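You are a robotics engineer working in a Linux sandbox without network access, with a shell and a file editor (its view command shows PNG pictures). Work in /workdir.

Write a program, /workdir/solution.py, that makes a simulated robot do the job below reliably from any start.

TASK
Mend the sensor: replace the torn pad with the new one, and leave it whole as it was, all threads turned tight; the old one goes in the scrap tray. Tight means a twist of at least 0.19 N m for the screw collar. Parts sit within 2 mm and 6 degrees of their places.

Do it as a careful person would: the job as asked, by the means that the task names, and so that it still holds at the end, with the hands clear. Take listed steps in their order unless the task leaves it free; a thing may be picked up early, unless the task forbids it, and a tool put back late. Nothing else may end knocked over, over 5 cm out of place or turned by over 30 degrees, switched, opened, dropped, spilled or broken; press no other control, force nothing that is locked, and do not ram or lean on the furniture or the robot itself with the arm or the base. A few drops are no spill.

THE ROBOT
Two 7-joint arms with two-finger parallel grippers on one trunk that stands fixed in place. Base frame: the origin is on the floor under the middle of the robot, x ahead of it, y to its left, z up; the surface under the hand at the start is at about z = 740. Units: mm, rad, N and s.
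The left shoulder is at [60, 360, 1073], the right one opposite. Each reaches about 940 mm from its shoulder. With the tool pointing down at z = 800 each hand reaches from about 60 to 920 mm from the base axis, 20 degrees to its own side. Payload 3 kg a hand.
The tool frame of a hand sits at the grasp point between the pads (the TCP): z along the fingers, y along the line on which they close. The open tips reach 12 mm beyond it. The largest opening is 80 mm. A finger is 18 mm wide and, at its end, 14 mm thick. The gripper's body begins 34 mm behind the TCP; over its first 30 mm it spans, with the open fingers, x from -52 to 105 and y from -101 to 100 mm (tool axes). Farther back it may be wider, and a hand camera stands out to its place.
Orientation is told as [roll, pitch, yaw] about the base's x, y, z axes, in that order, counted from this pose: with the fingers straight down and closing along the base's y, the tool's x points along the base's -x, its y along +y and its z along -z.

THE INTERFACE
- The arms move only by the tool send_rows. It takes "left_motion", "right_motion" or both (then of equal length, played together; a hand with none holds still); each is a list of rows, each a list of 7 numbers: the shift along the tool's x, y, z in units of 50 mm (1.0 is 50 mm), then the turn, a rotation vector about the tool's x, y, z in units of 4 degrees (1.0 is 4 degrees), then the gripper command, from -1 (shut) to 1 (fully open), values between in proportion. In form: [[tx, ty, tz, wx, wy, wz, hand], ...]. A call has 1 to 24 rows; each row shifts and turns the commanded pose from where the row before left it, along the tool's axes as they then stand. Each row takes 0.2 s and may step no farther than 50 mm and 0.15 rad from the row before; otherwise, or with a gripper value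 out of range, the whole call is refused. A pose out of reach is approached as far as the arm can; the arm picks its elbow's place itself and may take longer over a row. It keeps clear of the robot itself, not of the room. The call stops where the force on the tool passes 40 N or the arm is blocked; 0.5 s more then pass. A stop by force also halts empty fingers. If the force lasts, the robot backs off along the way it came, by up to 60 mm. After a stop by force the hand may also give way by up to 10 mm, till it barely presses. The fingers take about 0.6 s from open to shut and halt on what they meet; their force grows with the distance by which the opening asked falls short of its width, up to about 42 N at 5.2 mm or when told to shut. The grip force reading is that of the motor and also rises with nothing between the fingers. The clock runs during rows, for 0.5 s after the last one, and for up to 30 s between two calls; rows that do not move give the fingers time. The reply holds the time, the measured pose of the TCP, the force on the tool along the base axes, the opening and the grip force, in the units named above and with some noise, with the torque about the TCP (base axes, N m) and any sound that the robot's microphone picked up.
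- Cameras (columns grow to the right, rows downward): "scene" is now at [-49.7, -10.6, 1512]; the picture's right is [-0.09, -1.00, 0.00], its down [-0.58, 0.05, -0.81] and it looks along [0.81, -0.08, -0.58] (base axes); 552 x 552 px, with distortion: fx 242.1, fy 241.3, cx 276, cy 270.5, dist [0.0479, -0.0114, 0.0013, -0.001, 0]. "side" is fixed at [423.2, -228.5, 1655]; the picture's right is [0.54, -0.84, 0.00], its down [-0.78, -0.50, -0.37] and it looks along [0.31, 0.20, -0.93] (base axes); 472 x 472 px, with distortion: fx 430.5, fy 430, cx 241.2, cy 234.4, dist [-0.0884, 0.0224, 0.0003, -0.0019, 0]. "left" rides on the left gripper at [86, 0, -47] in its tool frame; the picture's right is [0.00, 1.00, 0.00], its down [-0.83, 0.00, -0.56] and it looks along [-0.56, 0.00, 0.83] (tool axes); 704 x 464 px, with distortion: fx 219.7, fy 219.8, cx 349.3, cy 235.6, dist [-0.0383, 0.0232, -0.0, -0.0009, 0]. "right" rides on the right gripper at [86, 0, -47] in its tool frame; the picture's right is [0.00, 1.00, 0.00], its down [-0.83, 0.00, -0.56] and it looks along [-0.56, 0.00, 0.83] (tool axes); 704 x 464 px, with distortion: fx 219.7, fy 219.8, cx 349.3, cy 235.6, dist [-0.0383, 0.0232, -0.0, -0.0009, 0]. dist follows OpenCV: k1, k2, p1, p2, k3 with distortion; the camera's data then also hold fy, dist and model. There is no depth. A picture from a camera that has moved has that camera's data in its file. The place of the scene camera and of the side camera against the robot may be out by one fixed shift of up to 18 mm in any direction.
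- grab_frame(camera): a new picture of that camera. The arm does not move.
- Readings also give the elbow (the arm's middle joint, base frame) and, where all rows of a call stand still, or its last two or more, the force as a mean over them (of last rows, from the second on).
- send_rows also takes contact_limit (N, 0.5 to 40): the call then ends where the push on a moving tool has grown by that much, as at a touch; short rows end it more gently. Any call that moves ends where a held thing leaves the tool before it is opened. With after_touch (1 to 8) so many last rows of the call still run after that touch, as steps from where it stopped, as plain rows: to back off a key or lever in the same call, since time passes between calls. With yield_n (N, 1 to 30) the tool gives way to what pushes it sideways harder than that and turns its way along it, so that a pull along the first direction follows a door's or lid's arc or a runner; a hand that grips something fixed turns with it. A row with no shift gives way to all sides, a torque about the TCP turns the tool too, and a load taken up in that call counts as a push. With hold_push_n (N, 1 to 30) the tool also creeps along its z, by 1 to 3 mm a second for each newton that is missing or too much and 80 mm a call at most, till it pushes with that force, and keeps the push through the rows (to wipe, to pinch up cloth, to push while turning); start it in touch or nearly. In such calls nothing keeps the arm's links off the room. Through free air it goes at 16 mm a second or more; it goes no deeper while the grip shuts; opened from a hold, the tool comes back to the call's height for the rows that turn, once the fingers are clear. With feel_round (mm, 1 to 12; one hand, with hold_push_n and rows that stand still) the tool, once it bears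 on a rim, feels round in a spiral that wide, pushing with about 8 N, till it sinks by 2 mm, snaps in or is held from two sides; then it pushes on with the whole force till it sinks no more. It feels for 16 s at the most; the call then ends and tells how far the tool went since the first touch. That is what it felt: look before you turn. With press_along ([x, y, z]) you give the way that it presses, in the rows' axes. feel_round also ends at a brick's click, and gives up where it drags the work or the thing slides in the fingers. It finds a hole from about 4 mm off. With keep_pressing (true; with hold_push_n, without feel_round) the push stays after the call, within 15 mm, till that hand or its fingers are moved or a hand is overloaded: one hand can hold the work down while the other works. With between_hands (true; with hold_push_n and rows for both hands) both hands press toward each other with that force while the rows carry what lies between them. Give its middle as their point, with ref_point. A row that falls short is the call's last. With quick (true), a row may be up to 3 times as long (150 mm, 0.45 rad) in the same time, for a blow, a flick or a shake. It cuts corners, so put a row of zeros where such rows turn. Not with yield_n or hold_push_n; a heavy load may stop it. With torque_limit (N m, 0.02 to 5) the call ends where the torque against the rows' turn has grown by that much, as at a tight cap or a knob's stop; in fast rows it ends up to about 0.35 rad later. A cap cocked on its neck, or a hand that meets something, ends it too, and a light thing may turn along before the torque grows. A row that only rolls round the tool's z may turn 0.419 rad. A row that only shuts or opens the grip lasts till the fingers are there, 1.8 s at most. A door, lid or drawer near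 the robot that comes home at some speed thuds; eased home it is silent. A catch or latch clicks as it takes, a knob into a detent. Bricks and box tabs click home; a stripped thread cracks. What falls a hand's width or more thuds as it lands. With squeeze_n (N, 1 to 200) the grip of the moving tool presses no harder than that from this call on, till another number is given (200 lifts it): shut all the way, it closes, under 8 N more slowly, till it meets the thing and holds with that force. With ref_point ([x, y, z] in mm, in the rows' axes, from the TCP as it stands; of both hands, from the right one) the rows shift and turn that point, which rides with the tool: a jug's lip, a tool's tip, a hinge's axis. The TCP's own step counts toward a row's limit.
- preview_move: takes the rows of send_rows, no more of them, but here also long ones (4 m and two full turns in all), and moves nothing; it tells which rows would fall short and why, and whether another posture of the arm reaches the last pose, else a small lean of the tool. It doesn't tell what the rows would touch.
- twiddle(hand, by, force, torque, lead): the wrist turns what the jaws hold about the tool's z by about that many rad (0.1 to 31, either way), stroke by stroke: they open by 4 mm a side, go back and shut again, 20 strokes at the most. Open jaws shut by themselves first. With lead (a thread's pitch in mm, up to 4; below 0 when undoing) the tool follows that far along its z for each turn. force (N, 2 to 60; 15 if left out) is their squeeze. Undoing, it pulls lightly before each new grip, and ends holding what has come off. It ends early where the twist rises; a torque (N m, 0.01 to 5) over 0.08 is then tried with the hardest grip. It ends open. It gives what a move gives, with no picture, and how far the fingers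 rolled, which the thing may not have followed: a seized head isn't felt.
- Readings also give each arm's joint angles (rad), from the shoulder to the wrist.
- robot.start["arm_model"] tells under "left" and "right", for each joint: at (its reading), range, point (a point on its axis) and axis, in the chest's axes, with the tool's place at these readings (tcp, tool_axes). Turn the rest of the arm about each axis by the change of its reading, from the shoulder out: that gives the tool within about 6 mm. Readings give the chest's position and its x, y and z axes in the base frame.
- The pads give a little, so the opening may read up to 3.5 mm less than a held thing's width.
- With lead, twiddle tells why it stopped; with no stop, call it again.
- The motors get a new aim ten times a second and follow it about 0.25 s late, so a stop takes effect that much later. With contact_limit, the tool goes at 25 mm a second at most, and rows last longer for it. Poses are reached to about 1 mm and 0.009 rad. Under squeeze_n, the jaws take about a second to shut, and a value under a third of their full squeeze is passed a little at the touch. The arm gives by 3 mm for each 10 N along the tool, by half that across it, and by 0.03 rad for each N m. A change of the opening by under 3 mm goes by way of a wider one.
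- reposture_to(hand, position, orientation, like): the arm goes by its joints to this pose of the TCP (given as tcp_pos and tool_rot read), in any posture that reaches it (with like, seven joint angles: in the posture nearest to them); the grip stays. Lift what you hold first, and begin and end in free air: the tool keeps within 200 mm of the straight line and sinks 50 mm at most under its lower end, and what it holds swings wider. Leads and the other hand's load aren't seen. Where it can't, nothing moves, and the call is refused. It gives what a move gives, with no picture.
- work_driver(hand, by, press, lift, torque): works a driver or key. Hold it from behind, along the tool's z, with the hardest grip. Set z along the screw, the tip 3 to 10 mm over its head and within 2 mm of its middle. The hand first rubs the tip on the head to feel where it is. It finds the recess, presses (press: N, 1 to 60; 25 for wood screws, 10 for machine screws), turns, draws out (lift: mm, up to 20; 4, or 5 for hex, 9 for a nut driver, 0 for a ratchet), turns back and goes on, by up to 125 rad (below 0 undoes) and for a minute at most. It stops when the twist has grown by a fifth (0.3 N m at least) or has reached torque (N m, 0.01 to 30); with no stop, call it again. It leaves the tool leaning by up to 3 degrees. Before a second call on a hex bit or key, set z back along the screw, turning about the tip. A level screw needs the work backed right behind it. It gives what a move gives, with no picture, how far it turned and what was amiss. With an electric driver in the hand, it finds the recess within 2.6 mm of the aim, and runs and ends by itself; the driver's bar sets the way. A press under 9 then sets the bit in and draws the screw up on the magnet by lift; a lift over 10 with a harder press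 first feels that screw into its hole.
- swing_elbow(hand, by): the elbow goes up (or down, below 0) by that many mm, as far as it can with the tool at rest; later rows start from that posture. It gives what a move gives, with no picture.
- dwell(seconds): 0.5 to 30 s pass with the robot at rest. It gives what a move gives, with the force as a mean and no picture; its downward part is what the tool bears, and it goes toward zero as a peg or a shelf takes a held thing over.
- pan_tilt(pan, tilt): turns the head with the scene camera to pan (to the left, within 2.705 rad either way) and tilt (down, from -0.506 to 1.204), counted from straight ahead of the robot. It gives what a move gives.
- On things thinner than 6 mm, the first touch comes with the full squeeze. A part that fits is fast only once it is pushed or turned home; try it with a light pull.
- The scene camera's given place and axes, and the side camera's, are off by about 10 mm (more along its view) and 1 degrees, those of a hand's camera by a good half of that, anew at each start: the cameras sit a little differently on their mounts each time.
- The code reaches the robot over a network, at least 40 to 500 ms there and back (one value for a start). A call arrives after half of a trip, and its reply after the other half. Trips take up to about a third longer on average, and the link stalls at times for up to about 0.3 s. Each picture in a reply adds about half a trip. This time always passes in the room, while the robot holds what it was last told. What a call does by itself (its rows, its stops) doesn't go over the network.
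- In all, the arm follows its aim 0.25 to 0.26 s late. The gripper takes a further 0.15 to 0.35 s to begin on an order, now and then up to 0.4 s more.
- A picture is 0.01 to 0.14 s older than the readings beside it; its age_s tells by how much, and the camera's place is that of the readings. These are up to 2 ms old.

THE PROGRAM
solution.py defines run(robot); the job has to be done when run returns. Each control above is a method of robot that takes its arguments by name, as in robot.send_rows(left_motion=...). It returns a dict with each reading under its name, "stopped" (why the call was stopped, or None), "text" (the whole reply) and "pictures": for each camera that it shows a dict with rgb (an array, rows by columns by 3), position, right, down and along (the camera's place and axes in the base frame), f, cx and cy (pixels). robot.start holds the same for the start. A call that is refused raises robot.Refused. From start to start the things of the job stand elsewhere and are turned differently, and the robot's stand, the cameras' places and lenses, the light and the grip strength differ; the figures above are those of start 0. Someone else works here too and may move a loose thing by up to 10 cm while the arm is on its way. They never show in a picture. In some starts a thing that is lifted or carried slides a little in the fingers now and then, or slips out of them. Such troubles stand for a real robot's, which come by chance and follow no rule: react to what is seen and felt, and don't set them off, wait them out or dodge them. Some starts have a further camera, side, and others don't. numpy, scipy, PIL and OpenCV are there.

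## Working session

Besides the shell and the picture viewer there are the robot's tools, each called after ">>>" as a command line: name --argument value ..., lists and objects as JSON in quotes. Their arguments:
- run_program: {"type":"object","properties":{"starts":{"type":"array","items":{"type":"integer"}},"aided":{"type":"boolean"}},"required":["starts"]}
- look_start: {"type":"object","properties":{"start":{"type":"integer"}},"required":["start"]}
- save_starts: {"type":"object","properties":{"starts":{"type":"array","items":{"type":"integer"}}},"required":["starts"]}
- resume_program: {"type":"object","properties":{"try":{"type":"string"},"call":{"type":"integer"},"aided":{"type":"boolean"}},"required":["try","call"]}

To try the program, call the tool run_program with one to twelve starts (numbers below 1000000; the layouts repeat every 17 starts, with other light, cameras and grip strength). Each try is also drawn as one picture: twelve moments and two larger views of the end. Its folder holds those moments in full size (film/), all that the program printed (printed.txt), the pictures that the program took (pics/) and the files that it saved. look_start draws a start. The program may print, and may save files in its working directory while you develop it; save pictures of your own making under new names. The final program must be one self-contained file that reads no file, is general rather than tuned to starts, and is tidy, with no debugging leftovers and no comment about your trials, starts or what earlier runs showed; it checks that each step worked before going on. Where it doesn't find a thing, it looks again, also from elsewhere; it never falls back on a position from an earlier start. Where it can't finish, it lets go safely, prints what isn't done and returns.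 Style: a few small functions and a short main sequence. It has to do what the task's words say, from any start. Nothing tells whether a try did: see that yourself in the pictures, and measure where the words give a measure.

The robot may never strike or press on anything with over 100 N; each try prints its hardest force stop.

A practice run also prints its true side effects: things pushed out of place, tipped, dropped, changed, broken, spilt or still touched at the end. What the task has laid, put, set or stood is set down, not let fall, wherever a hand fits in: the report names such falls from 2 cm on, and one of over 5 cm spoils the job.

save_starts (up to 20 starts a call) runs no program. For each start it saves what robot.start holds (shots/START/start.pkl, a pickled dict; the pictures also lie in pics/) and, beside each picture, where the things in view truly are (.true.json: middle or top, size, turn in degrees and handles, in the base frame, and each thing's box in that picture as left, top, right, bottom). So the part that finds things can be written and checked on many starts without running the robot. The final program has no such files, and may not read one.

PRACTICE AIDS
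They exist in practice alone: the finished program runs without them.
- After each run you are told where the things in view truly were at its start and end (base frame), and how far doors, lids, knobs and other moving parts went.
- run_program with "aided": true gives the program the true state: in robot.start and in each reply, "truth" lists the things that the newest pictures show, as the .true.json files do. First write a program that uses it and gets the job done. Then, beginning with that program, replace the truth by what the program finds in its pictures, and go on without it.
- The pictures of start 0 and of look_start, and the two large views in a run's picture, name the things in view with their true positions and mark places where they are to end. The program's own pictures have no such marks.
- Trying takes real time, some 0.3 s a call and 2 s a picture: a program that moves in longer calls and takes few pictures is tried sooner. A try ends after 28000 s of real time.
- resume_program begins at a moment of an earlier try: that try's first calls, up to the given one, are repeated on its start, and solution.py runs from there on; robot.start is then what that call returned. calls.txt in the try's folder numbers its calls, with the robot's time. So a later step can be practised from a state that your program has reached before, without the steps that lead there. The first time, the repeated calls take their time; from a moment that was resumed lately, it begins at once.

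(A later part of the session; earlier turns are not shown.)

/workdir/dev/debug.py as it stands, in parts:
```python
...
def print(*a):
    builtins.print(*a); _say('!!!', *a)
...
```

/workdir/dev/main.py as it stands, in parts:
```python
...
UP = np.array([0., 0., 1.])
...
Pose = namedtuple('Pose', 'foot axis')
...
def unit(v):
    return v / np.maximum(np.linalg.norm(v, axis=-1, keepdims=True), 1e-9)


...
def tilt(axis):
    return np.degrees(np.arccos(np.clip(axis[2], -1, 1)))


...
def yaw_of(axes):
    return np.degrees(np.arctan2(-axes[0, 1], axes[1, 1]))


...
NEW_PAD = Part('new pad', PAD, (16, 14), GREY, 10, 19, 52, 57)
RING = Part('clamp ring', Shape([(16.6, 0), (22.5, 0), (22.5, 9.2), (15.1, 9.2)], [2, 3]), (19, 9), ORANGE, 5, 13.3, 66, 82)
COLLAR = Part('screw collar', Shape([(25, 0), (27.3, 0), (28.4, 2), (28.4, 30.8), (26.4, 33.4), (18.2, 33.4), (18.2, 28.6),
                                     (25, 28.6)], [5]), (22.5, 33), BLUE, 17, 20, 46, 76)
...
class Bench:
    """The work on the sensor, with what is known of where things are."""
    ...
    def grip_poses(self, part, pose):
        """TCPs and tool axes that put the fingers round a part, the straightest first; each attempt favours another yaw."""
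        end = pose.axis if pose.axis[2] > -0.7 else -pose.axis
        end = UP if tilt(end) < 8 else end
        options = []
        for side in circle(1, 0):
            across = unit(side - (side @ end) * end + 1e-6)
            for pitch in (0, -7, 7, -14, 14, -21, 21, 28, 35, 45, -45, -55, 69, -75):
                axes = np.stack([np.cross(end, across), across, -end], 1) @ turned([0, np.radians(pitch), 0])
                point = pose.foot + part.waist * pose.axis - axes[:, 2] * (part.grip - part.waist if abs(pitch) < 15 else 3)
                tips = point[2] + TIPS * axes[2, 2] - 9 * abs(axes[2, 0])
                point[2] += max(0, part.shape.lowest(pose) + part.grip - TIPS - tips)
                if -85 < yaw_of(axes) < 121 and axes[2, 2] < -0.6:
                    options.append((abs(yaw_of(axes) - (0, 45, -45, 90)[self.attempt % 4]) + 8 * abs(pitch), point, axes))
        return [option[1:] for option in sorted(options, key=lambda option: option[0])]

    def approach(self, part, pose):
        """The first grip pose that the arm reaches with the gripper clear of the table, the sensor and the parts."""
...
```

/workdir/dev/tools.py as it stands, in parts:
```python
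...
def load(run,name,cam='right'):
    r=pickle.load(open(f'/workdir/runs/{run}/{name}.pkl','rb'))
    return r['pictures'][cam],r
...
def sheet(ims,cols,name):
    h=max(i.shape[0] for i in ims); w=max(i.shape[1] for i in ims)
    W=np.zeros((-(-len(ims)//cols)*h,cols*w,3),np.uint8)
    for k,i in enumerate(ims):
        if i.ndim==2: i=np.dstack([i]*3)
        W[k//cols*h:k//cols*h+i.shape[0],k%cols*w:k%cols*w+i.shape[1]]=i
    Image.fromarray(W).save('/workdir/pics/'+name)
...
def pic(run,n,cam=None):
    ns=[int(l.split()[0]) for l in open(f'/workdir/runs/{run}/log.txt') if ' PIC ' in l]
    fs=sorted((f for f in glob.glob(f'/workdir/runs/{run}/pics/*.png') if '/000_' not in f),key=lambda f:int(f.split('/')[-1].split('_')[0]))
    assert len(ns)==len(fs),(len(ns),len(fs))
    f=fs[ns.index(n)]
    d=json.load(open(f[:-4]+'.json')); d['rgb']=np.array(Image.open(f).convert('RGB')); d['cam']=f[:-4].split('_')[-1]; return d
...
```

>>> run_program --starts '[31,32,38,39,40,41,42,43,44,45]' --aided true

```text
start 31: the program crashed; ended at 25 s after 14 calls; force stops 0; side effects: none; picture: runs/022_start31/film.png
truly, at the start (base frame, mm): new pad middle [673.0, -198.0, 755.0], turned -14.0 degrees; clamp ring middle [670.0, 50.0, 810.0], turned -90.0 degrees; screw collar middle [670.0, 50.0, 802.0], turned -90.0 degrees; torn pad middle [670.0, 50.0, 807.0], turned -90.0 degrees; scrap top [613.0, 233.0, 744.0], turned -116.0 degrees; scrap tray middle [613.0, 233.0, 754.0], turned -116.0 degrees; spares dish middle [552.0, -77.0, 747.0], turned -73.0 degrees; cradle bracket middle [430.0, -10.0, 760.0], turned 91.0 degrees
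truly, at the end (base frame, mm): new pad middle [673.0, -198.0, 755.0], turned -14.0 degrees; clamp ring middle [670.0, 50.0, 810.0], turned -90.0 degrees; screw collar middle [670.0, 50.0, 802.0], turned -90.0 degrees; torn pad middle [670.0, 50.0, 807.0], turned -90.0 degrees; scrap top [613.0, 233.0, 744.0], turned -116.0 degrees; spares dish middle [552.0, -77.0, 747.0], turned -73.0 degrees; scrap tray middle [613.0, 233.0, 754.0], turned -116.0 degrees; touch sensor leaflet middle [912.0, 69.0, 873.0], turned -87.0 degrees; cradle bracket middle [430.0, -10.0, 760.0], turned 91.0 degrees
Traceback (most recent call last):
  File "solution.py", line 964, in run
    try: _run(_Spy(robot))
         ~~~~^^^^^^^^^^^^^
  File "solution.py", line 995, in _run
    b.persist(b.find_sensor); b.persist(b.set_aside, COLLAR); b.persist(b.set_aside, RING); b.persist(b.scrap, TORN_PAD)
    ~~~~~~~~~^^^^^^^^^^^^^^^
  File "solution.py", line 879, in persist
    return step(*what)
  File "solution.py", line 531, in find_sensor
    self.sensor = self.calibrate(SENSOR, self.over(foot, 0))
                  ~~~~~~~~~~~~~~^^^^^^^^^^^^^^^^^^^^^^^^^^^^
  File "solution.py", line 504, in calibrate
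    hand.mount, foot = fit_mount(views, part, self.over(near.foot, 0))
                       ~~~~~~~~~^^^^^^^^^^^^^^^^^^^^^^^^^^^^^^^^^^^^^^
  File "solution.py", line 946, in _g
    r = f(*a, **k); _say('     =', name, show(r, *a)); return r
  File "solution.py", line 289, in fit_mount
    guesses = [guess for rise in range(-20, 21, 8) for guess in candidates(view, part, Pose(near + rise * UP, UP), 30, 1)]
                                                                ~~~~~~~~~~^^^^^^^^^^^^^^^^^^^^^^^^^^^^^^^^^^^^^^^^^^^^^^^
TypeError: candidates() takes 4 positional arguments but 5 were given

start 32: the program crashed; ended at 22 s after 14 calls; force stops 0; side effects: none; picture: runs/022_start32/film.png
truly, at the start (base frame, mm): new pad middle [576.0, 19.0, 755.0], turned 106.0 degrees; clamp ring middle [670.0, 0.0, 810.0], turned -90.0 degrees; screw collar middle [670.0, 0.0, 802.0], turned -90.0 degrees; torn pad middle [670.0, 0.0, 807.0], turned -90.0 degrees; scrap top [686.0, 156.0, 744.0], turned -93.0 degrees; cradle bracket middle [430.0, -60.0, 760.0], turned 91.0 degrees; spares dish middle [734.0, -176.0, 747.0], turned -67.0 degrees; scrap tray middle [686.0, 156.0, 754.0], turned -93.0 degrees
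truly, at the end (base frame, mm): new pad middle [576.0, 19.0, 755.0], turned 106.0 degrees; clamp ring middle [670.0, 0.0, 810.0], turned -90.0 degrees; screw collar middle [670.0, 0.0, 802.0], turned -90.0 degrees; torn pad middle [670.0, 0.0, 807.0], turned -90.0 degrees; scrap top [686.0, 156.0, 744.0], turned -93.0 degrees; scrap tray middle [686.0, 156.0, 754.0], turned -93.0 degrees; spares dish middle [734.0, -176.0, 747.0], turned -67.0 degrees; cradle bracket middle [430.0, -60.0, 760.0], turned 91.0 degrees; touch sensor leaflet middle [973.0, 63.0, 873.0], turned -88.0 degrees
Traceback (most recent call last):
  File "solution.py", line 964, in run
    try: _run(_Spy(robot))
         ~~~~^^^^^^^^^^^^^
  File "solution.py", line 995, in _run
    b.persist(b.find_sensor); b.persist(b.set_aside, COLLAR); b.persist(b.set_aside, RING); b.persist(b.scrap, TORN_PAD)
    ~~~~~~~~~^^^^^^^^^^^^^^^
  File "solution.py", line 879, in persist
    return step(*what)
  File "solution.py", line 531, in find_sensor
    self.sensor = self.calibrate(SENSOR, self.over(foot, 0))
                  ~~~~~~~~~~~~~~^^^^^^^^^^^^^^^^^^^^^^^^^^^^
  File "solution.py", line 504, in calibrate
    hand.mount, foot = fit_mount(views, part, self.over(near.foot, 0))
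                       ~~~~~~~~~^^^^^^^^^^^^^^^^^^^^^^^^^^^^^^^^^^^^^^
  File "solution.py", line 946, in _g
    r = f(*a, **k); _say('     =', name, show(r, *a)); return r
  File "solution.py", line 289, in fit_mount
    guesses = [guess for rise in range(-20, 21, 8) for guess in candidates(view, part, Pose(near + rise * UP, UP), 30, 1)]
                                                                ~~~~~~~~~~^^^^^^^^^^^^^^^^^^^^^^^^^^^^^^^^^^^^^^^^^^^^^^^
TypeError: candidates() takes 4 positional arguments but 5 were given

start 38: the program crashed; ended at 22 s after 14 calls; force stops 0; side effects: none; picture: runs/022_start38/film.png
truly, at the start (base frame, mm): new pad middle [558.0, 93.0, 755.0], turned -40.0 degrees; clamp ring middle [670.0, 50.0, 810.0], turned -90.0 degrees; screw collar middle [670.0, 50.0, 802.0], turned -90.0 degrees; torn pad middle [670.0, 50.0, 807.0], turned -90.0 degrees; scrap top [575.0, 292.0, 744.0], turned -124.0 degrees; scrap tray middle [575.0, 292.0, 754.0], turned -124.0 degrees; spares dish middle [704.0, -110.0, 747.0], turned -89.0 degrees; touch sensor leaflet middle [860.0, 172.0, 873.0], turned -92.0 degrees; cradle bracket middle [430.0, -10.0, 760.0], turned 91.0 degrees
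truly, at the end (base frame, mm): new pad middle [558.0, 93.0, 755.0], turned -40.0 degrees; clamp ring middle [670.0, 50.0, 810.0], turned -90.0 degrees; screw collar middle [670.0, 50.0, 802.0], turned -90.0 degrees; torn pad middle [670.0, 50.0, 807.0], turned -90.0 degrees; scrap top [575.0, 292.0, 744.0], turned -124.0 degrees; spares dish middle [704.0, -110.0, 747.0], turned -89.0 degrees; touch sensor leaflet middle [860.0, 172.0, 873.0], turned -92.0 degrees; cradle bracket middle [430.0, -10.0, 760.0], turned 91.0 degrees; scrap tray middle [575.0, 292.0, 754.0], turned -124.0 degrees
Traceback (most recent call last):
  File "solution.py", line 964, in run
    try: _run(_Spy(robot))
         ~~~~^^^^^^^^^^^^^
  File "solution.py", line 995, in _run
    b.persist(b.find_sensor); b.persist(b.set_aside, COLLAR); b.persist(b.set_aside, RING); b.persist(b.scrap, TORN_PAD)
    ~~~~~~~~~^^^^^^^^^^^^^^^
  File "solution.py", line 879, in persist
    return step(*what)
  File "solution.py", line 531, in find_sensor
    self.sensor = self.calibrate(SENSOR, self.over(foot, 0))
                  ~~~~~~~~~~~~~~^^^^^^^^^^^^^^^^^^^^^^^^^^^^
  File "solution.py", line 504, in calibrate
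    hand.mount, foot = fit_mount(views, part, self.over(near.foot, 0))
                       ~~~~~~~~~^^^^^^^^^^^^^^^^^^^^^^^^^^^^^^^^^^^^^^
  File "solution.py", line 946, in _g
    r = f(*a, **k); _say('     =', name, show(r, *a)); return r
  File "solution.py", line 289, in fit_mount
    guesses = [guess for rise in range(-20, 21, 8) for guess in candidates(view, part, Pose(near + rise * UP, UP), 30, 1)]
                                                                ~~~~~~~~~~^^^^^^^^^^^^^^^^^^^^^^^^^^^^^^^^^^^^^^^^^^^^^^^
TypeError: candidates() takes 4 positional arguments but 5 were given

start 39: the program crashed; ended at 23 s after 14 calls; force stops 0; side effects: none; picture: runs/022_start39/film.png
truly, at the start (base frame, mm): new pad middle [571.0, -419.0, 755.0], turned -170.0 degrees; clamp ring middle [720.0, -150.0, 810.0], turned -90.0 degrees; screw collar middle [720.0, -150.0, 802.0], turned -90.0 degrees; torn pad middle [720.0, -150.0, 807.0], turned -90.0 degrees; scrap top [622.0, -36.0, 744.0], turned -117.0 degrees; cradle bracket middle [480.0, -210.0, 760.0], turned 92.0 degrees; spares dish middle [670.0, -284.0, 747.0], turned -99.0 degrees; scrap tray middle [622.0, -36.0, 754.0], turned -117.0 degrees
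truly, at the end (base frame, mm): new pad middle [571.0, -419.0, 755.0], turned -170.0 degrees; clamp ring middle [720.0, -150.0, 810.0], turned -90.0 degrees; screw collar middle [720.0, -150.0, 802.0], turned -90.0 degrees; torn pad middle [720.0, -150.0, 807.0], turned -90.0 degrees; scrap top [622.0, -36.0, 744.0], turned -117.0 degrees; spares dish middle [670.0, -284.0, 747.0], turned -99.0 degrees; scrap tray middle [622.0, -36.0, 754.0], turned -117.0 degrees; touch sensor leaflet middle [955.0, -171.0, 873.0], turned -105.0 degrees; cradle bracket middle [480.0, -210.0, 760.0], turned 92.0 degrees
Traceback (most recent call last):
  File "solution.py", line 964, in run
    try: _run(_Spy(robot))
         ~~~~^^^^^^^^^^^^^
  File "solution.py", line 995, in _run
    b.persist(b.find_sensor); b.persist(b.set_aside, COLLAR); b.persist(b.set_aside, RING); b.persist(b.scrap, TORN_PAD)
    ~~~~~~~~~^^^^^^^^^^^^^^^
  File "solution.py", line 879, in persist
    return step(*what)
  File "solution.py", line 531, in find_sensor
    self.sensor = self.calibrate(SENSOR, self.over(foot, 0))
                  ~~~~~~~~~~~~~~^^^^^^^^^^^^^^^^^^^^^^^^^^^^
  File "solution.py", line 504, in calibrate
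    hand.mount, foot = fit_mount(views, part, self.over(near.foot, 0))
                       ~~~~~~~~~^^^^^^^^^^^^^^^^^^^^^^^^^^^^^^^^^^^^^^
  File "solution.py", line 946, in _g
    r = f(*a, **k); _say('     =', name, show(r, *a)); return r
  File "solution.py", line 289, in fit_mount
    guesses = [guess for rise in range(-20, 21, 8) for guess in candidates(view, part, Pose(near + rise * UP, UP), 30, 1)]
                                                                ~~~~~~~~~~^^^^^^^^^^^^^^^^^^^^^^^^^^^^^^^^^^^^^^^^^^^^^^^
TypeError: candidates() takes 4 positional arguments but 5 were given

start 40: the program crashed; ended at 27 s after 14 calls; force stops 0; side effects: none; picture: runs/022_start40/film.png
truly, at the start (base frame, mm): new pad middle [791.0, -60.0, 755.0], turned -16.0 degrees; clamp ring middle [720.0, 0.0, 810.0], turned -90.0 degrees; screw collar middle [720.0, 0.0, 802.0], turned -90.0 degrees; torn pad middle [720.0, 0.0, 807.0], turned -90.0 degrees; scrap top [655.0, 165.0, 744.0], turned -104.0 degrees; spares dish middle [615.0, -193.0, 747.0], turned -70.0 degrees; scrap tray middle [655.0, 165.0, 754.0], turned -104.0 degrees; cradle bracket middle [480.0, -60.0, 760.0], turned 91.0 degrees
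truly, at the end (base frame, mm): new pad middle [791.0, -60.0, 755.0], turned -16.0 degrees; clamp ring middle [720.0, 0.0, 810.0], turned -90.0 degrees; screw collar middle [720.0, 0.0, 802.0], turned -90.0 degrees; torn pad middle [720.0, 0.0, 807.0], turned -90.0 degrees; scrap top [655.0, 165.0, 744.0], turned -104.0 degrees; scrap tray middle [655.0, 165.0, 754.0], turned -104.0 degrees; spares dish middle [615.0, -193.0, 747.0], turned -70.0 degrees; cradle bracket middle [480.0, -60.0, 760.0], turned 91.0 degrees; touch sensor leaflet middle [975.0, 54.0, 873.0], turned -80.0 degrees
Traceback (most recent call last):
  File "solution.py", line 964, in run
    try: _run(_Spy(robot))
         ~~~~^^^^^^^^^^^^^
  File "solution.py", line 995, in _run
    b.persist(b.find_sensor); b.persist(b.set_aside, COLLAR); b.persist(b.set_aside, RING); b.persist(b.scrap, TORN_PAD)
    ~~~~~~~~~^^^^^^^^^^^^^^^
  File "solution.py", line 879, in persist
    return step(*what)
  File "solution.py", line 531, in find_sensor
    self.sensor = self.calibrate(SENSOR, self.over(foot, 0))
                  ~~~~~~~~~~~~~~^^^^^^^^^^^^^^^^^^^^^^^^^^^^
  File "solution.py", line 504, in calibrate
    hand.mount, foot = fit_mount(views, part, self.over(near.foot, 0))
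                       ~~~~~~~~~^^^^^^^^^^^^^^^^^^^^^^^^^^^^^^^^^^^^^^
  File "solution.py", line 946, in _g
    r = f(*a, **k); _say('     =', name, show(r, *a)); return r
  File "solution.py", line 289, in fit_mount
    guesses = [guess for rise in range(-20, 21, 8) for guess in candidates(view, part, Pose(near + rise * UP, UP), 30, 1)]
                                                                ~~~~~~~~~~^^^^^^^^^^^^^^^^^^^^^^^^^^^^^^^^^^^^^^^^^^^^^^^
TypeError: candidates() takes 4 positional arguments but 5 were given

start 41: the program crashed; ended at 22 s after 14 calls; force stops 0; side effects: none; picture: runs/022_start41/film.png
truly, at the start (base frame, mm): new pad middle [774.0, -51.0, 755.0], turned -140.0 degrees; clamp ring middle [670.0, 50.0, 810.0], turned -90.0 degrees; screw collar middle [670.0, 50.0, 802.0], turned -90.0 degrees; torn pad middle [670.0, 50.0, 807.0], turned -90.0 degrees; scrap top [649.0, 228.0, 744.0], turned -64.0 degrees; spares dish middle [590.0, -100.0, 747.0], turned -105.0 degrees; scrap tray middle [649.0, 228.0, 754.0], turned -64.0 degrees; cradle bracket middle [430.0, -10.0, 760.0], turned 91.0 degrees
truly, at the end (base frame, mm): new pad middle [774.0, -51.0, 755.0], turned -140.0 degrees; clamp ring middle [670.0, 50.0, 810.0], turned -90.0 degrees; screw collar middle [670.0, 50.0, 802.0], turned -90.0 degrees; torn pad middle [670.0, 50.0, 807.0], turned -90.0 degrees; scrap top [649.0, 228.0, 744.0], turned -64.0 degrees; spares dish middle [590.0, -100.0, 747.0], turned -105.0 degrees; scrap tray middle [649.0, 228.0, 754.0], turned -64.0 degrees; cradle bracket middle [430.0, -10.0, 760.0], turned 91.0 degrees; touch sensor leaflet middle [973.0, -41.0, 873.0], turned -91.0 degrees
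Traceback (most recent call last):
  File "solution.py", line 964, in run
    try: _run(_Spy(robot))
         ~~~~^^^^^^^^^^^^^
  File "solution.py", line 995, in _run
    b.persist(b.find_sensor); b.persist(b.set_aside, COLLAR); b.persist(b.set_aside, RING); b.persist(b.scrap, TORN_PAD)
    ~~~~~~~~~^^^^^^^^^^^^^^^
  File "solution.py", line 879, in persist
    return step(*what)
  File "solution.py", line 531, in find_sensor
    self.sensor = self.calibrate(SENSOR, self.over(foot, 0))
                  ~~~~~~~~~~~~~~^^^^^^^^^^^^^^^^^^^^^^^^^^^^
  File "solution.py", line 504, in calibrate
    hand.mount, foot = fit_mount(views, part, self.over(near.foot, 0))
                       ~~~~~~~~~^^^^^^^^^^^^^^^^^^^^^^^^^^^^^^^^^^^^^^
  File "solution.py", line 946, in _g
    r = f(*a, **k); _say('     =', name, show(r, *a)); return r
  File "solution.py", line 289, in fit_mount
    guesses = [guess for rise in range(-20, 21, 8) for guess in candidates(view, part, Pose(near + rise * UP, UP), 30, 1)]
                                                                ~~~~~~~~~~^^^^^^^^^^^^^^^^^^^^^^^^^^^^^^^^^^^^^^^^^^^^^^^
TypeError: candidates() takes 4 positional arguments but 5 were given

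start 42: the program crashed; ended at 22 s after 14 calls; force stops 0; side effects: none; picture: runs/022_start42/film.png
truly, at the start (base frame, mm): new pad middle [722.0, -274.0, 755.0], turned 48.0 degrees; clamp ring middle [670.0, -150.0, 810.0], turned -90.0 degrees; screw collar middle [670.0, -150.0, 802.0], turned -90.0 degrees; torn pad middle [670.0, -150.0, 807.0], turned -90.0 degrees; scrap top [653.0, 50.0, 744.0], turned -98.0 degrees; spares dish middle [607.0, -313.0, 747.0], turned -90.0 degrees; cradle bracket middle [430.0, -210.0, 760.0], turned 92.0 degrees; scrap tray middle [653.0, 50.0, 754.0], turned -98.0 degrees
truly, at the end (base frame, mm): new pad middle [722.0, -274.0, 755.0], turned 48.0 degrees; clamp ring middle [670.0, -150.0, 810.0], turned -90.0 degrees; screw collar middle [670.0, -150.0, 802.0], turned -90.0 degrees; torn pad middle [670.0, -150.0, 807.0], turned -90.0 degrees; scrap top [653.0, 50.0, 744.0], turned -98.0 degrees; spares dish middle [607.0, -313.0, 747.0], turned -90.0 degrees; scrap tray middle [653.0, 50.0, 754.0], turned -98.0 degrees; touch sensor leaflet middle [893.0, -43.0, 873.0], turned -91.0 degrees; cradle bracket middle [430.0, -210.0, 760.0], turned 92.0 degrees; roller middle [590.0, 825.0, 770.0], turned -90.0 degrees
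Traceback (most recent call last):
  File "solution.py", line 964, in run
    try: _run(_Spy(robot))
         ~~~~^^^^^^^^^^^^^
  File "solution.py", line 995, in _run
    b.persist(b.find_sensor); b.persist(b.set_aside, COLLAR); b.persist(b.set_aside, RING); b.persist(b.scrap, TORN_PAD)
    ~~~~~~~~~^^^^^^^^^^^^^^^
  File "solution.py", line 879, in persist
    return step(*what)
  File "solution.py", line 531, in find_sensor
    self.sensor = self.calibrate(SENSOR, self.over(foot, 0))
                  ~~~~~~~~~~~~~~^^^^^^^^^^^^^^^^^^^^^^^^^^^^
  File "solution.py", line 504, in calibrate
    hand.mount, foot = fit_mount(views, part, self.over(near.foot, 0))
                       ~~~~~~~~~^^^^^^^^^^^^^^^^^^^^^^^^^^^^^^^^^^^^^^
  File "solution.py", line 946, in _g
    r = f(*a, **k); _say('     =', name, show(r, *a)); return r
  File "solution.py", line 289, in fit_mount
    guesses = [guess for rise in range(-20, 21, 8) for guess in candidates(view, part, Pose(near + rise * UP, UP), 30, 1)]
                                                                ~~~~~~~~~~^^^^^^^^^^^^^^^^^^^^^^^^^^^^^^^^^^^^^^^^^^^^^^^
TypeError: candidates() takes 4 positional arguments but 5 were given

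start 43: the program crashed; ended at 21 s after 14 calls; force stops 0; side effects: none; picture: runs/022_start43/film.png
truly, at the start (base frame, mm): new pad middle [548.0, -194.0, 755.0], turned -25.0 degrees; clamp ring middle [670.0, -100.0, 810.0], turned -90.0 degrees; screw collar middle [670.0, -100.0, 802.0], turned -90.0 degrees; torn pad middle [670.0, -100.0, 807.0], turned -90.0 degrees; scrap top [651.0, 51.0, 744.0], turned -94.0 degrees; scrap tray middle [651.0, 51.0, 754.0], turned -94.0 degrees; spares dish middle [654.0, -335.0, 747.0], turned -73.0 degrees; touch sensor leaflet middle [882.0, -44.0, 873.0], turned -91.0 degrees; cradle bracket middle [430.0, -160.0, 760.0], turned 91.0 degrees
truly, at the end (base frame, mm): new pad middle [548.0, -194.0, 755.0], turned -25.0 degrees; clamp ring middle [670.0, -100.0, 810.0], turned -90.0 degrees; screw collar middle [670.0, -100.0, 802.0], turned -90.0 degrees; torn pad middle [670.0, -100.0, 807.0], turned -90.0 degrees; scrap top [651.0, 51.0, 744.0], turned -94.0 degrees; scrap tray middle [651.0, 51.0, 754.0], turned -94.0 degrees; touch sensor leaflet middle [882.0, -44.0, 873.0], turned -91.0 degrees; cradle bracket middle [430.0, -160.0, 760.0], turned 91.0 degrees; spares dish middle [654.0, -335.0, 747.0], turned -73.0 degrees
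Traceback (most recent call last):
  File "solution.py", line 964, in run
    try: _run(_Spy(robot))
         ~~~~^^^^^^^^^^^^^
  File "solution.py", line 995, in _run
    b.persist(b.find_sensor); b.persist(b.set_aside, COLLAR); b.persist(b.set_aside, RING); b.persist(b.scrap, TORN_PAD)
    ~~~~~~~~~^^^^^^^^^^^^^^^
  File "solution.py", line 879, in persist
    return step(*what)
  File "solution.py", line 531, in find_sensor
    self.sensor = self.calibrate(SENSOR, self.over(foot, 0))
                  ~~~~~~~~~~~~~~^^^^^^^^^^^^^^^^^^^^^^^^^^^^
  File "solution.py", line 504, in calibrate
    hand.mount, foot = fit_mount(views, part, self.over(near.foot, 0))
                       ~~~~~~~~~^^^^^^^^^^^^^^^^^^^^^^^^^^^^^^^^^^^^^^
  File "solution.py", line 946, in _g
    r = f(*a, **k); _say('     =', name, show(r, *a)); return r
  File "solution.py", line 289, in fit_mount
    guesses = [guess for rise in range(-20, 21, 8) for guess in candidates(view, part, Pose(near + rise * UP, UP), 30, 1)]
                                                                ~~~~~~~~~~^^^^^^^^^^^^^^^^^^^^^^^^^^^^^^^^^^^^^^^^^^^^^^^
TypeError: candidates() takes 4 positional arguments but 5 were given

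start 44: the program crashed; ended at 22 s after 14 calls; force stops 0; side effects: none; picture: runs/022_start44/film.png
truly, at the start (base frame, mm): new pad middle [740.0, -239.0, 755.0], turned 176.0 degrees; clamp ring middle [670.0, -150.0, 810.0], turned -90.0 degrees; screw collar middle [670.0, -150.0, 802.0], turned -90.0 degrees; torn pad middle [670.0, -150.0, 807.0], turned -90.0 degrees; scrap top [743.0, 48.0, 744.0], turned -77.0 degrees; scrap tray middle [743.0, 48.0, 754.0], turned -77.0 degrees; spares dish middle [594.0, -321.0, 747.0], turned -111.0 degrees; cradle bracket middle [430.0, -210.0, 760.0], turned 91.0 degrees
truly, at the end (base frame, mm): new pad middle [740.0, -239.0, 755.0], turned 176.0 degrees; clamp ring middle [670.0, -150.0, 810.0], turned -90.0 degrees; screw collar middle [670.0, -150.0, 802.0], turned -90.0 degrees; torn pad middle [670.0, -150.0, 807.0], turned -90.0 degrees; scrap top [743.0, 48.0, 744.0], turned -77.0 degrees; spares dish middle [594.0, -321.0, 747.0], turned -111.0 degrees; scrap tray middle [743.0, 48.0, 754.0], turned -77.0 degrees; cradle bracket middle [430.0, -210.0, 760.0], turned 91.0 degrees; touch sensor leaflet middle [958.0, -162.0, 873.0], turned -95.0 degrees
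Traceback (most recent call last):
  File "solution.py", line 964, in run
    try: _run(_Spy(robot))
         ~~~~^^^^^^^^^^^^^
  File "solution.py", line 995, in _run
    b.persist(b.find_sensor); b.persist(b.set_aside, COLLAR); b.persist(b.set_aside, RING); b.persist(b.scrap, TORN_PAD)
    ~~~~~~~~~^^^^^^^^^^^^^^^
  File "solution.py", line 879, in persist
    return step(*what)
  File "solution.py", line 531, in find_sensor
    self.sensor = self.calibrate(SENSOR, self.over(foot, 0))
                  ~~~~~~~~~~~~~~^^^^^^^^^^^^^^^^^^^^^^^^^^^^
  File "solution.py", line 504, in calibrate
    hand.mount, foot = fit_mount(views, part, self.over(near.foot, 0))
                       ~~~~~~~~~^^^^^^^^^^^^^^^^^^^^^^^^^^^^^^^^^^^^^^
  File "solution.py", line 946, in _g
    r = f(*a, **k); _say('     =', name, show(r, *a)); return r
  File "solution.py", line 289, in fit_mount
    guesses = [guess for rise in range(-20, 21, 8) for guess in candidates(view, part, Pose(near + rise * UP, UP), 30, 1)]
                                                                ~~~~~~~~~~^^^^^^^^^^^^^^^^^^^^^^^^^^^^^^^^^^^^^^^^^^^^^^^
TypeError: candidates() takes 4 positional arguments but 5 were given

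start 45: the program crashed; ended at 27 s after 14 calls; force stops 0; side effects: none; picture: runs/022_start45/film.png
truly, at the start (base frame, mm): new pad middle [540.0, -173.0, 755.0], turned 154.0 degrees; clamp ring middle [670.0, -150.0, 810.0], turned -90.0 degrees; screw collar middle [670.0, -150.0, 802.0], turned -90.0 degrees; torn pad middle [670.0, -150.0, 807.0], turned -90.0 degrees; scrap top [661.0, 24.0, 744.0], turned -71.0 degrees; spares dish middle [608.0, -361.0, 747.0], turned -110.0 degrees; scrap tray middle [661.0, 24.0, 754.0], turned -71.0 degrees; cradle bracket middle [430.0, -210.0, 760.0], turned 91.0 degrees
truly, at the end (base frame, mm): new pad middle [540.0, -173.0, 755.0], turned 154.0 degrees; clamp ring middle [670.0, -150.0, 810.0], turned -90.0 degrees; screw collar middle [670.0, -150.0, 802.0], turned -90.0 degrees; torn pad middle [670.0, -150.0, 807.0], turned -90.0 degrees; scrap top [661.0, 24.0, 744.0], turned -71.0 degrees; scrap tray middle [661.0, 24.0, 754.0], turned -71.0 degrees; spares dish middle [608.0, -361.0, 747.0], turned -110.0 degrees; touch sensor leaflet middle [927.0, -114.0, 873.0], turned -104.0 degrees; cradle bracket middle [430.0, -210.0, 760.0], turned 91.0 degrees; roller middle [590.0, 825.0, 770.0], turned -90.0 degrees
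Traceback (most recent call last):
  File "solution.py", line 964, in run
    try: _run(_Spy(robot))
         ~~~~^^^^^^^^^^^^^
  File "solution.py", line 995, in _run
    b.persist(b.find_sensor); b.persist(b.set_aside, COLLAR); b.persist(b.set_aside, RING); b.persist(b.scrap, TORN_PAD)
    ~~~~~~~~~^^^^^^^^^^^^^^^
  File "solution.py", line 879, in persist
    return step(*what)
  File "solution.py", line 531, in find_sensor
    self.sensor = self.calibrate(SENSOR, self.over(foot, 0))
                  ~~~~~~~~~~~~~~^^^^^^^^^^^^^^^^^^^^^^^^^^^^
  File "solution.py", line 504, in calibrate
    hand.mount, foot = fit_mount(views, part, self.over(near.foot, 0))
                       ~~~~~~~~~^^^^^^^^^^^^^^^^^^^^^^^^^^^^^^^^^^^^^^
  File "solution.py", line 946, in _g
    r = f(*a, **k); _say('     =', name, show(r, *a)); return r
  File "solution.py", line 289, in fit_mount
    guesses = [guess for rise in range(-20, 21, 8) for guess in candidates(view, part, Pose(near + rise * UP, UP), 30, 1)]
                                                                ~~~~~~~~~~^^^^^^^^^^^^^^^^^^^^^^^^^^^^^^^^^^^^^^^^^^^^^^^
TypeError: candidates() takes 4 positional arguments but 5 were given
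```

```bash
cd /workdir && sed -i 's/Pose(near + rise \* UP, UP), 30, 1)\]/Pose(near + rise * UP, UP), 30)[:1]]/' dev/main.py && grep -n 'candidates(\|self.search(\|self.guesses' dev/main.py && cat dev/main.py dev/debug.py dev/test_drop.py > solution.py
```

```text
254:def candidates(view, part, near, within):
289:        guesses = [guess for rise in range(-20, 21, 8) for guess in candidates(view, part, Pose(near + rise * UP, UP), 30)[:1]]
487:            guesses = [guess for near, within in places for guess in candidates(view, part, near, within)
498:        near = spot(views, part, candidates(views[0], part, Pose(foot, UP), 30), rise=8)
524:        pose = self.search(SENSOR, self.views_around(middle, 300), [(Pose(middle, UP), 500)])
559:        return self.search(part, [self.look_over(near.foot + [40, 0, 0], TRAVEL)], places)
568:            seen = self.search(part, views, [(stance, 500) for stance in self.stances(part, middle)])
```

>>> run_program --starts '[32]' --aided true

```text
start 32: the program ran to its end; ended at 550 s after 251 calls; force stops 0; side effects: none; picture: runs/023_start32/film.png
truly, at the start (base frame, mm): new pad middle [576.0, 19.0, 755.0], turned 106.0 degrees; clamp ring middle [670.0, 0.0, 810.0], turned -90.0 degrees; screw collar middle [670.0, 0.0, 802.0], turned -90.0 degrees; torn pad middle [670.0, 0.0, 807.0], turned -90.0 degrees; scrap top [686.0, 156.0, 744.0], turned -93.0 degrees; cradle bracket middle [430.0, -60.0, 760.0], turned 91.0 degrees; spares dish middle [734.0, -176.0, 747.0], turned -67.0 degrees; scrap tray middle [686.0, 156.0, 754.0], turned -93.0 degrees
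truly, at the end (base frame, mm): new pad middle [635.0, -46.0, 767.0], turned 138.0 degrees; clamp ring middle [544.0, 115.0, 744.0], turned -90.0 degrees; screw collar middle [546.0, -73.0, 756.0], turned -138.0 degrees; torn pad middle [688.0, 155.0, 759.0], turned -92.0 degrees; scrap top [686.0, 156.0, 744.0], turned -93.0 degrees; spares dish middle [734.0, -176.0, 747.0], turned -67.0 degrees; cradle bracket middle [430.0, -60.0, 760.0], turned 91.0 degrees; scrap tray middle [686.0, 156.0, 754.0], turned -93.0 degrees; touch sensor leaflet middle [973.0, 63.0, 873.0], turned -88.0 degrees
TEST drop new pad near
Trouble: the gripper cannot get at the new pad.
Trouble: the gripper cannot get at the new pad.
Trouble: the gripper cannot get at the new pad.
Trouble: the gripper cannot get at the new pad.
Trouble: the gripper cannot get at the new pad.
Trouble: the gripper cannot get at the new pad.
TEST FAILED it went wrong too often
```

```bash
cd /workdir; awk '/TEST drop new pad/{f=1} f' runs/023_start32/log.txt | head -40 | cut -c1-200; python3 - <<'E'
import sys; sys.path.insert(0,'dev')
from tools import *
run='023_start32'
ns=[int(l.split()[0]) for l in open(f'runs/{run}/log.txt') if ' PIC ' in l]
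sheet([pic(run,n)['rgb'] for n in ns[-2:]],2,'t11.png')
E
```

```text
!!! TEST drop new pad near
186 311s go R[653.6, -20.6, 861.4] r[0.0, -0.2, 0.0] F[0.0, 0.0, -1.0] T0.0 w36.5 
        * new pad[654, -20, 858]t0
187 313s jaws R[653.5, -20.5, 861.6] r[0.0, -0.2, 0.0] F[0.0, -0.0, -0.0] T0.0 w79.9 
        * new pad[635, -46, 767]t90
188 315s  R[653.5, -20.5, 861.6] r[0.0, -0.2, 0.0] F[-0.0, 1.0, 0.0] T-0.01 w79.9 
189 316s go R[651.2, -23.4, 891.0] r[0.0, -0.2, 0.0] F[-0.0, -0.0, -0.0] T0.02 w79.9 
190 318s go R[652.6, -22.0, 888.9] r[0.0, -0.2, 0.0] F[1.0, 0.0, -0.0] T0.02 w79.9 
191 319s put_on>pick>take>find>look_closely>look_over>go R[668.6, -22.9, 858.8] r[0.0, -0.2, 0.0] F[-0.0, 0.0, 1.0] T-0.01 w79.9 
192 PIC put_on>pick>take>find>look_closely>look_over>look
193 320s put_on>pick>take>find>look_closely>search>go R[667.4, -74.7, 858.6] r[0.0, -0.2, 0.0] F[0.0, 0.0, 1.0] T-0.03 w79.9 
194 PIC put_on>pick>take>find>look_closely>search>look
     = spot new pad 221 None
195 337s put_on>pick>take>find>search>views_around>look_over>go R[608.9, -23.9, 961.9] r[0.0, -0.2, 0.0] F[-0.0, 0.0, 0.0] T0.02 w79.9 
196 PIC put_on>pick>take>find>search>views_around>look_over>look
197 339s put_on>pick>take>find>search>go R[608.4, -103.9, 960.8] r[0.0, -0.2, 0.0] F[0.0, -0.0, -1.0] T0.02 w79.9 
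198 PIC put_on>pick>take>find>search>look
     = spot new pad 276 [695.2, 8.7, 747.9] tilt 23.0 dir 172
199 370s put_on>pick>take>find>look_closely>look_over>go R[713.2, 8.3, 859.8] r[0.0, -0.2, 0.0] F[0.0, -0.0, 0.0] T0.02 w79.9 
200 PIC put_on>pick>take>find>look_closely>look_over>look
201 372s put_on>pick>take>find>look_closely>search>go R[711.8, -41.7, 859.4] r[0.0, -0.2, 0.0] F[-1.0, -0.0, -0.0] T-0.01 w79.9 
202 PIC put_on>pick>take>find>look_closely>search>look
     = spot new pad 228 None
203 393s put_on>pick>take>find>search>views_around>look_over>go R[656.6, -151.8, 958.9] r[0.0, -0.2, 0.0] F[0.0, -0.0, 1.0] T-0.04 w79.9 
204 PIC put_on>pick>take>find>search>views_around>look_over>look
205 395s put_on>pick>take>find>search>go R[657.5, -232.5, 960.1] r[0.0, -0.2, 0.0] F[-0.0, 1.0, -0.0] T0.03 w79.9 
206 PIC put_on>pick>take>find>search>look
     = fit 0.63 [645.2, -34.4, 767.7] tilt 96.3 dir -132
     = spot new pad 269 [645.2, -34.4, 767.7] tilt 96.3 dir -132
207 424s put_on>pick>take>find>look_closely>look_over>go R[658.3, -35.8, 860.9] r[0.0, -0.2, 0.0] F[0.0, 0.0, -0.0] T0.0 w79.9 
208 PIC put_on>pick>take>find>look_closely>look_over>look
209 426s put_on>pick>take>find>look_closely>search>go R[659.7, -86.7, 861.0] r[0.0, -0.2, 0.0] F[0.0, -1.0, 0.0] T0.02 w79.9 
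210 PIC put_on>pick>take>find>look_closely>search>look
     = fit 0.67 [644.4, -35.0, 768.3] tilt 91.6 dir -131
     = spot new pad 206 [644.4, -35.0, 768.3] tilt 91.6 dir -131
!!! Trouble: the gripper cannot get at the new pad.
211 442s let_go R[659.8, -86.7, 861.1] r[0.0, -0.2, 0.0] F[0.0, -0.0, 1.0] T0.02 w79.9 
212 443s let_go>jaws R[659.8, -86.7, 861.1] r[0.0, -0.2, 0.0] F[-0.0, 0.0, -0.0] T0.0 w79.9 
213 444s let_go R[659.8, -86.7, 861.1] r[0.0, -0.2, 0.0] F[0.0, -1.0, -1.0] T0.01 w79.9 
214 446s put_on>pick>take>find>look_closely>look_over>go R[662.1, -33.9, 860.3] r[0.0, -0.2, 0.0] F[-0.0, 1.0, -0.0] T0.03 w79.9 
```

View /workdir/pics/t11.png

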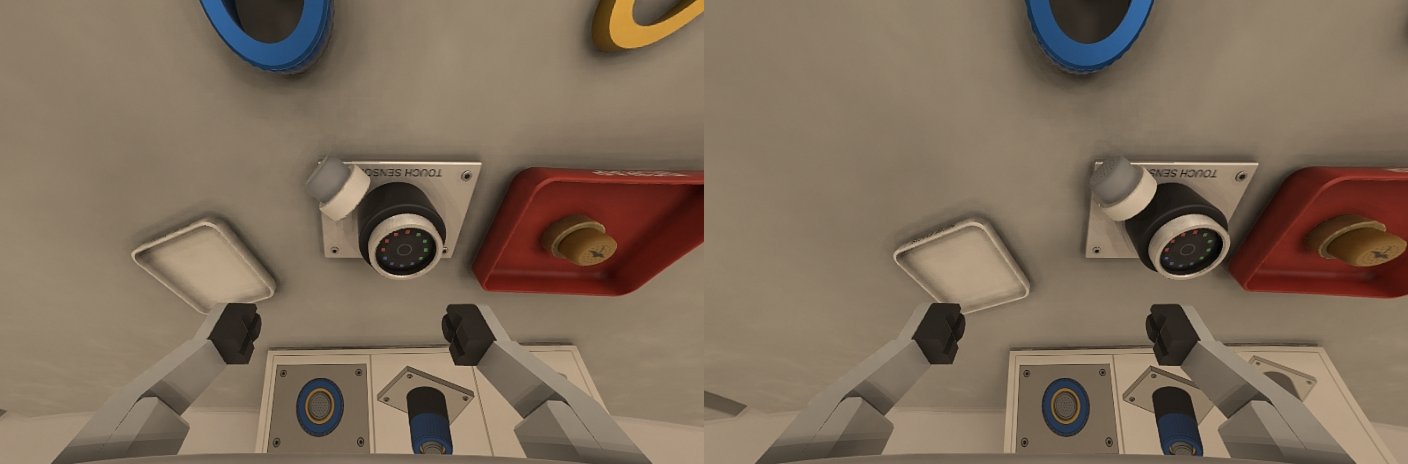

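```bash
cd /workdir && sed -i 's/45, -45, -55, 69, -75):/45, -45, -55, 69, -75, 85, -85):/' dev/main.py && python3 - <<'E'
import sys; sys.path.insert(0,'dev')
from main import *
import pickle
class R: start=pickle.load(open('shots/0/start.pkl','rb'))
b=Bench(R); b.sensor=np.array([670.,0,740]); b.poses={COLLAR:Pose(np.array([546.,-73,740]),UP),RING:Pose(np.array([544.,115,740]),UP)}
a=np.radians(-131); pose=Pose(np.array([644.4,-35,768.3]),unit(np.array([np.cos(a),np.sin(a),-0.03])))
for keep in (True,False):
    if not keep: del b.poses[COLLAR]
    p,ax=b.approach(NEW_PAD,pose); print('collar there' if keep else 'no collar',np.round(p,1),round(yaw_of(ax)),round(tilt(-ax[:,2])))
E
cat dev/main.py dev/debug.py dev/test_drop.py > solution.py
```

```text
collar there [637.3 -42.5 770.9] 49 11
no collar [636.8 -43.1 770.7] 49 24
```

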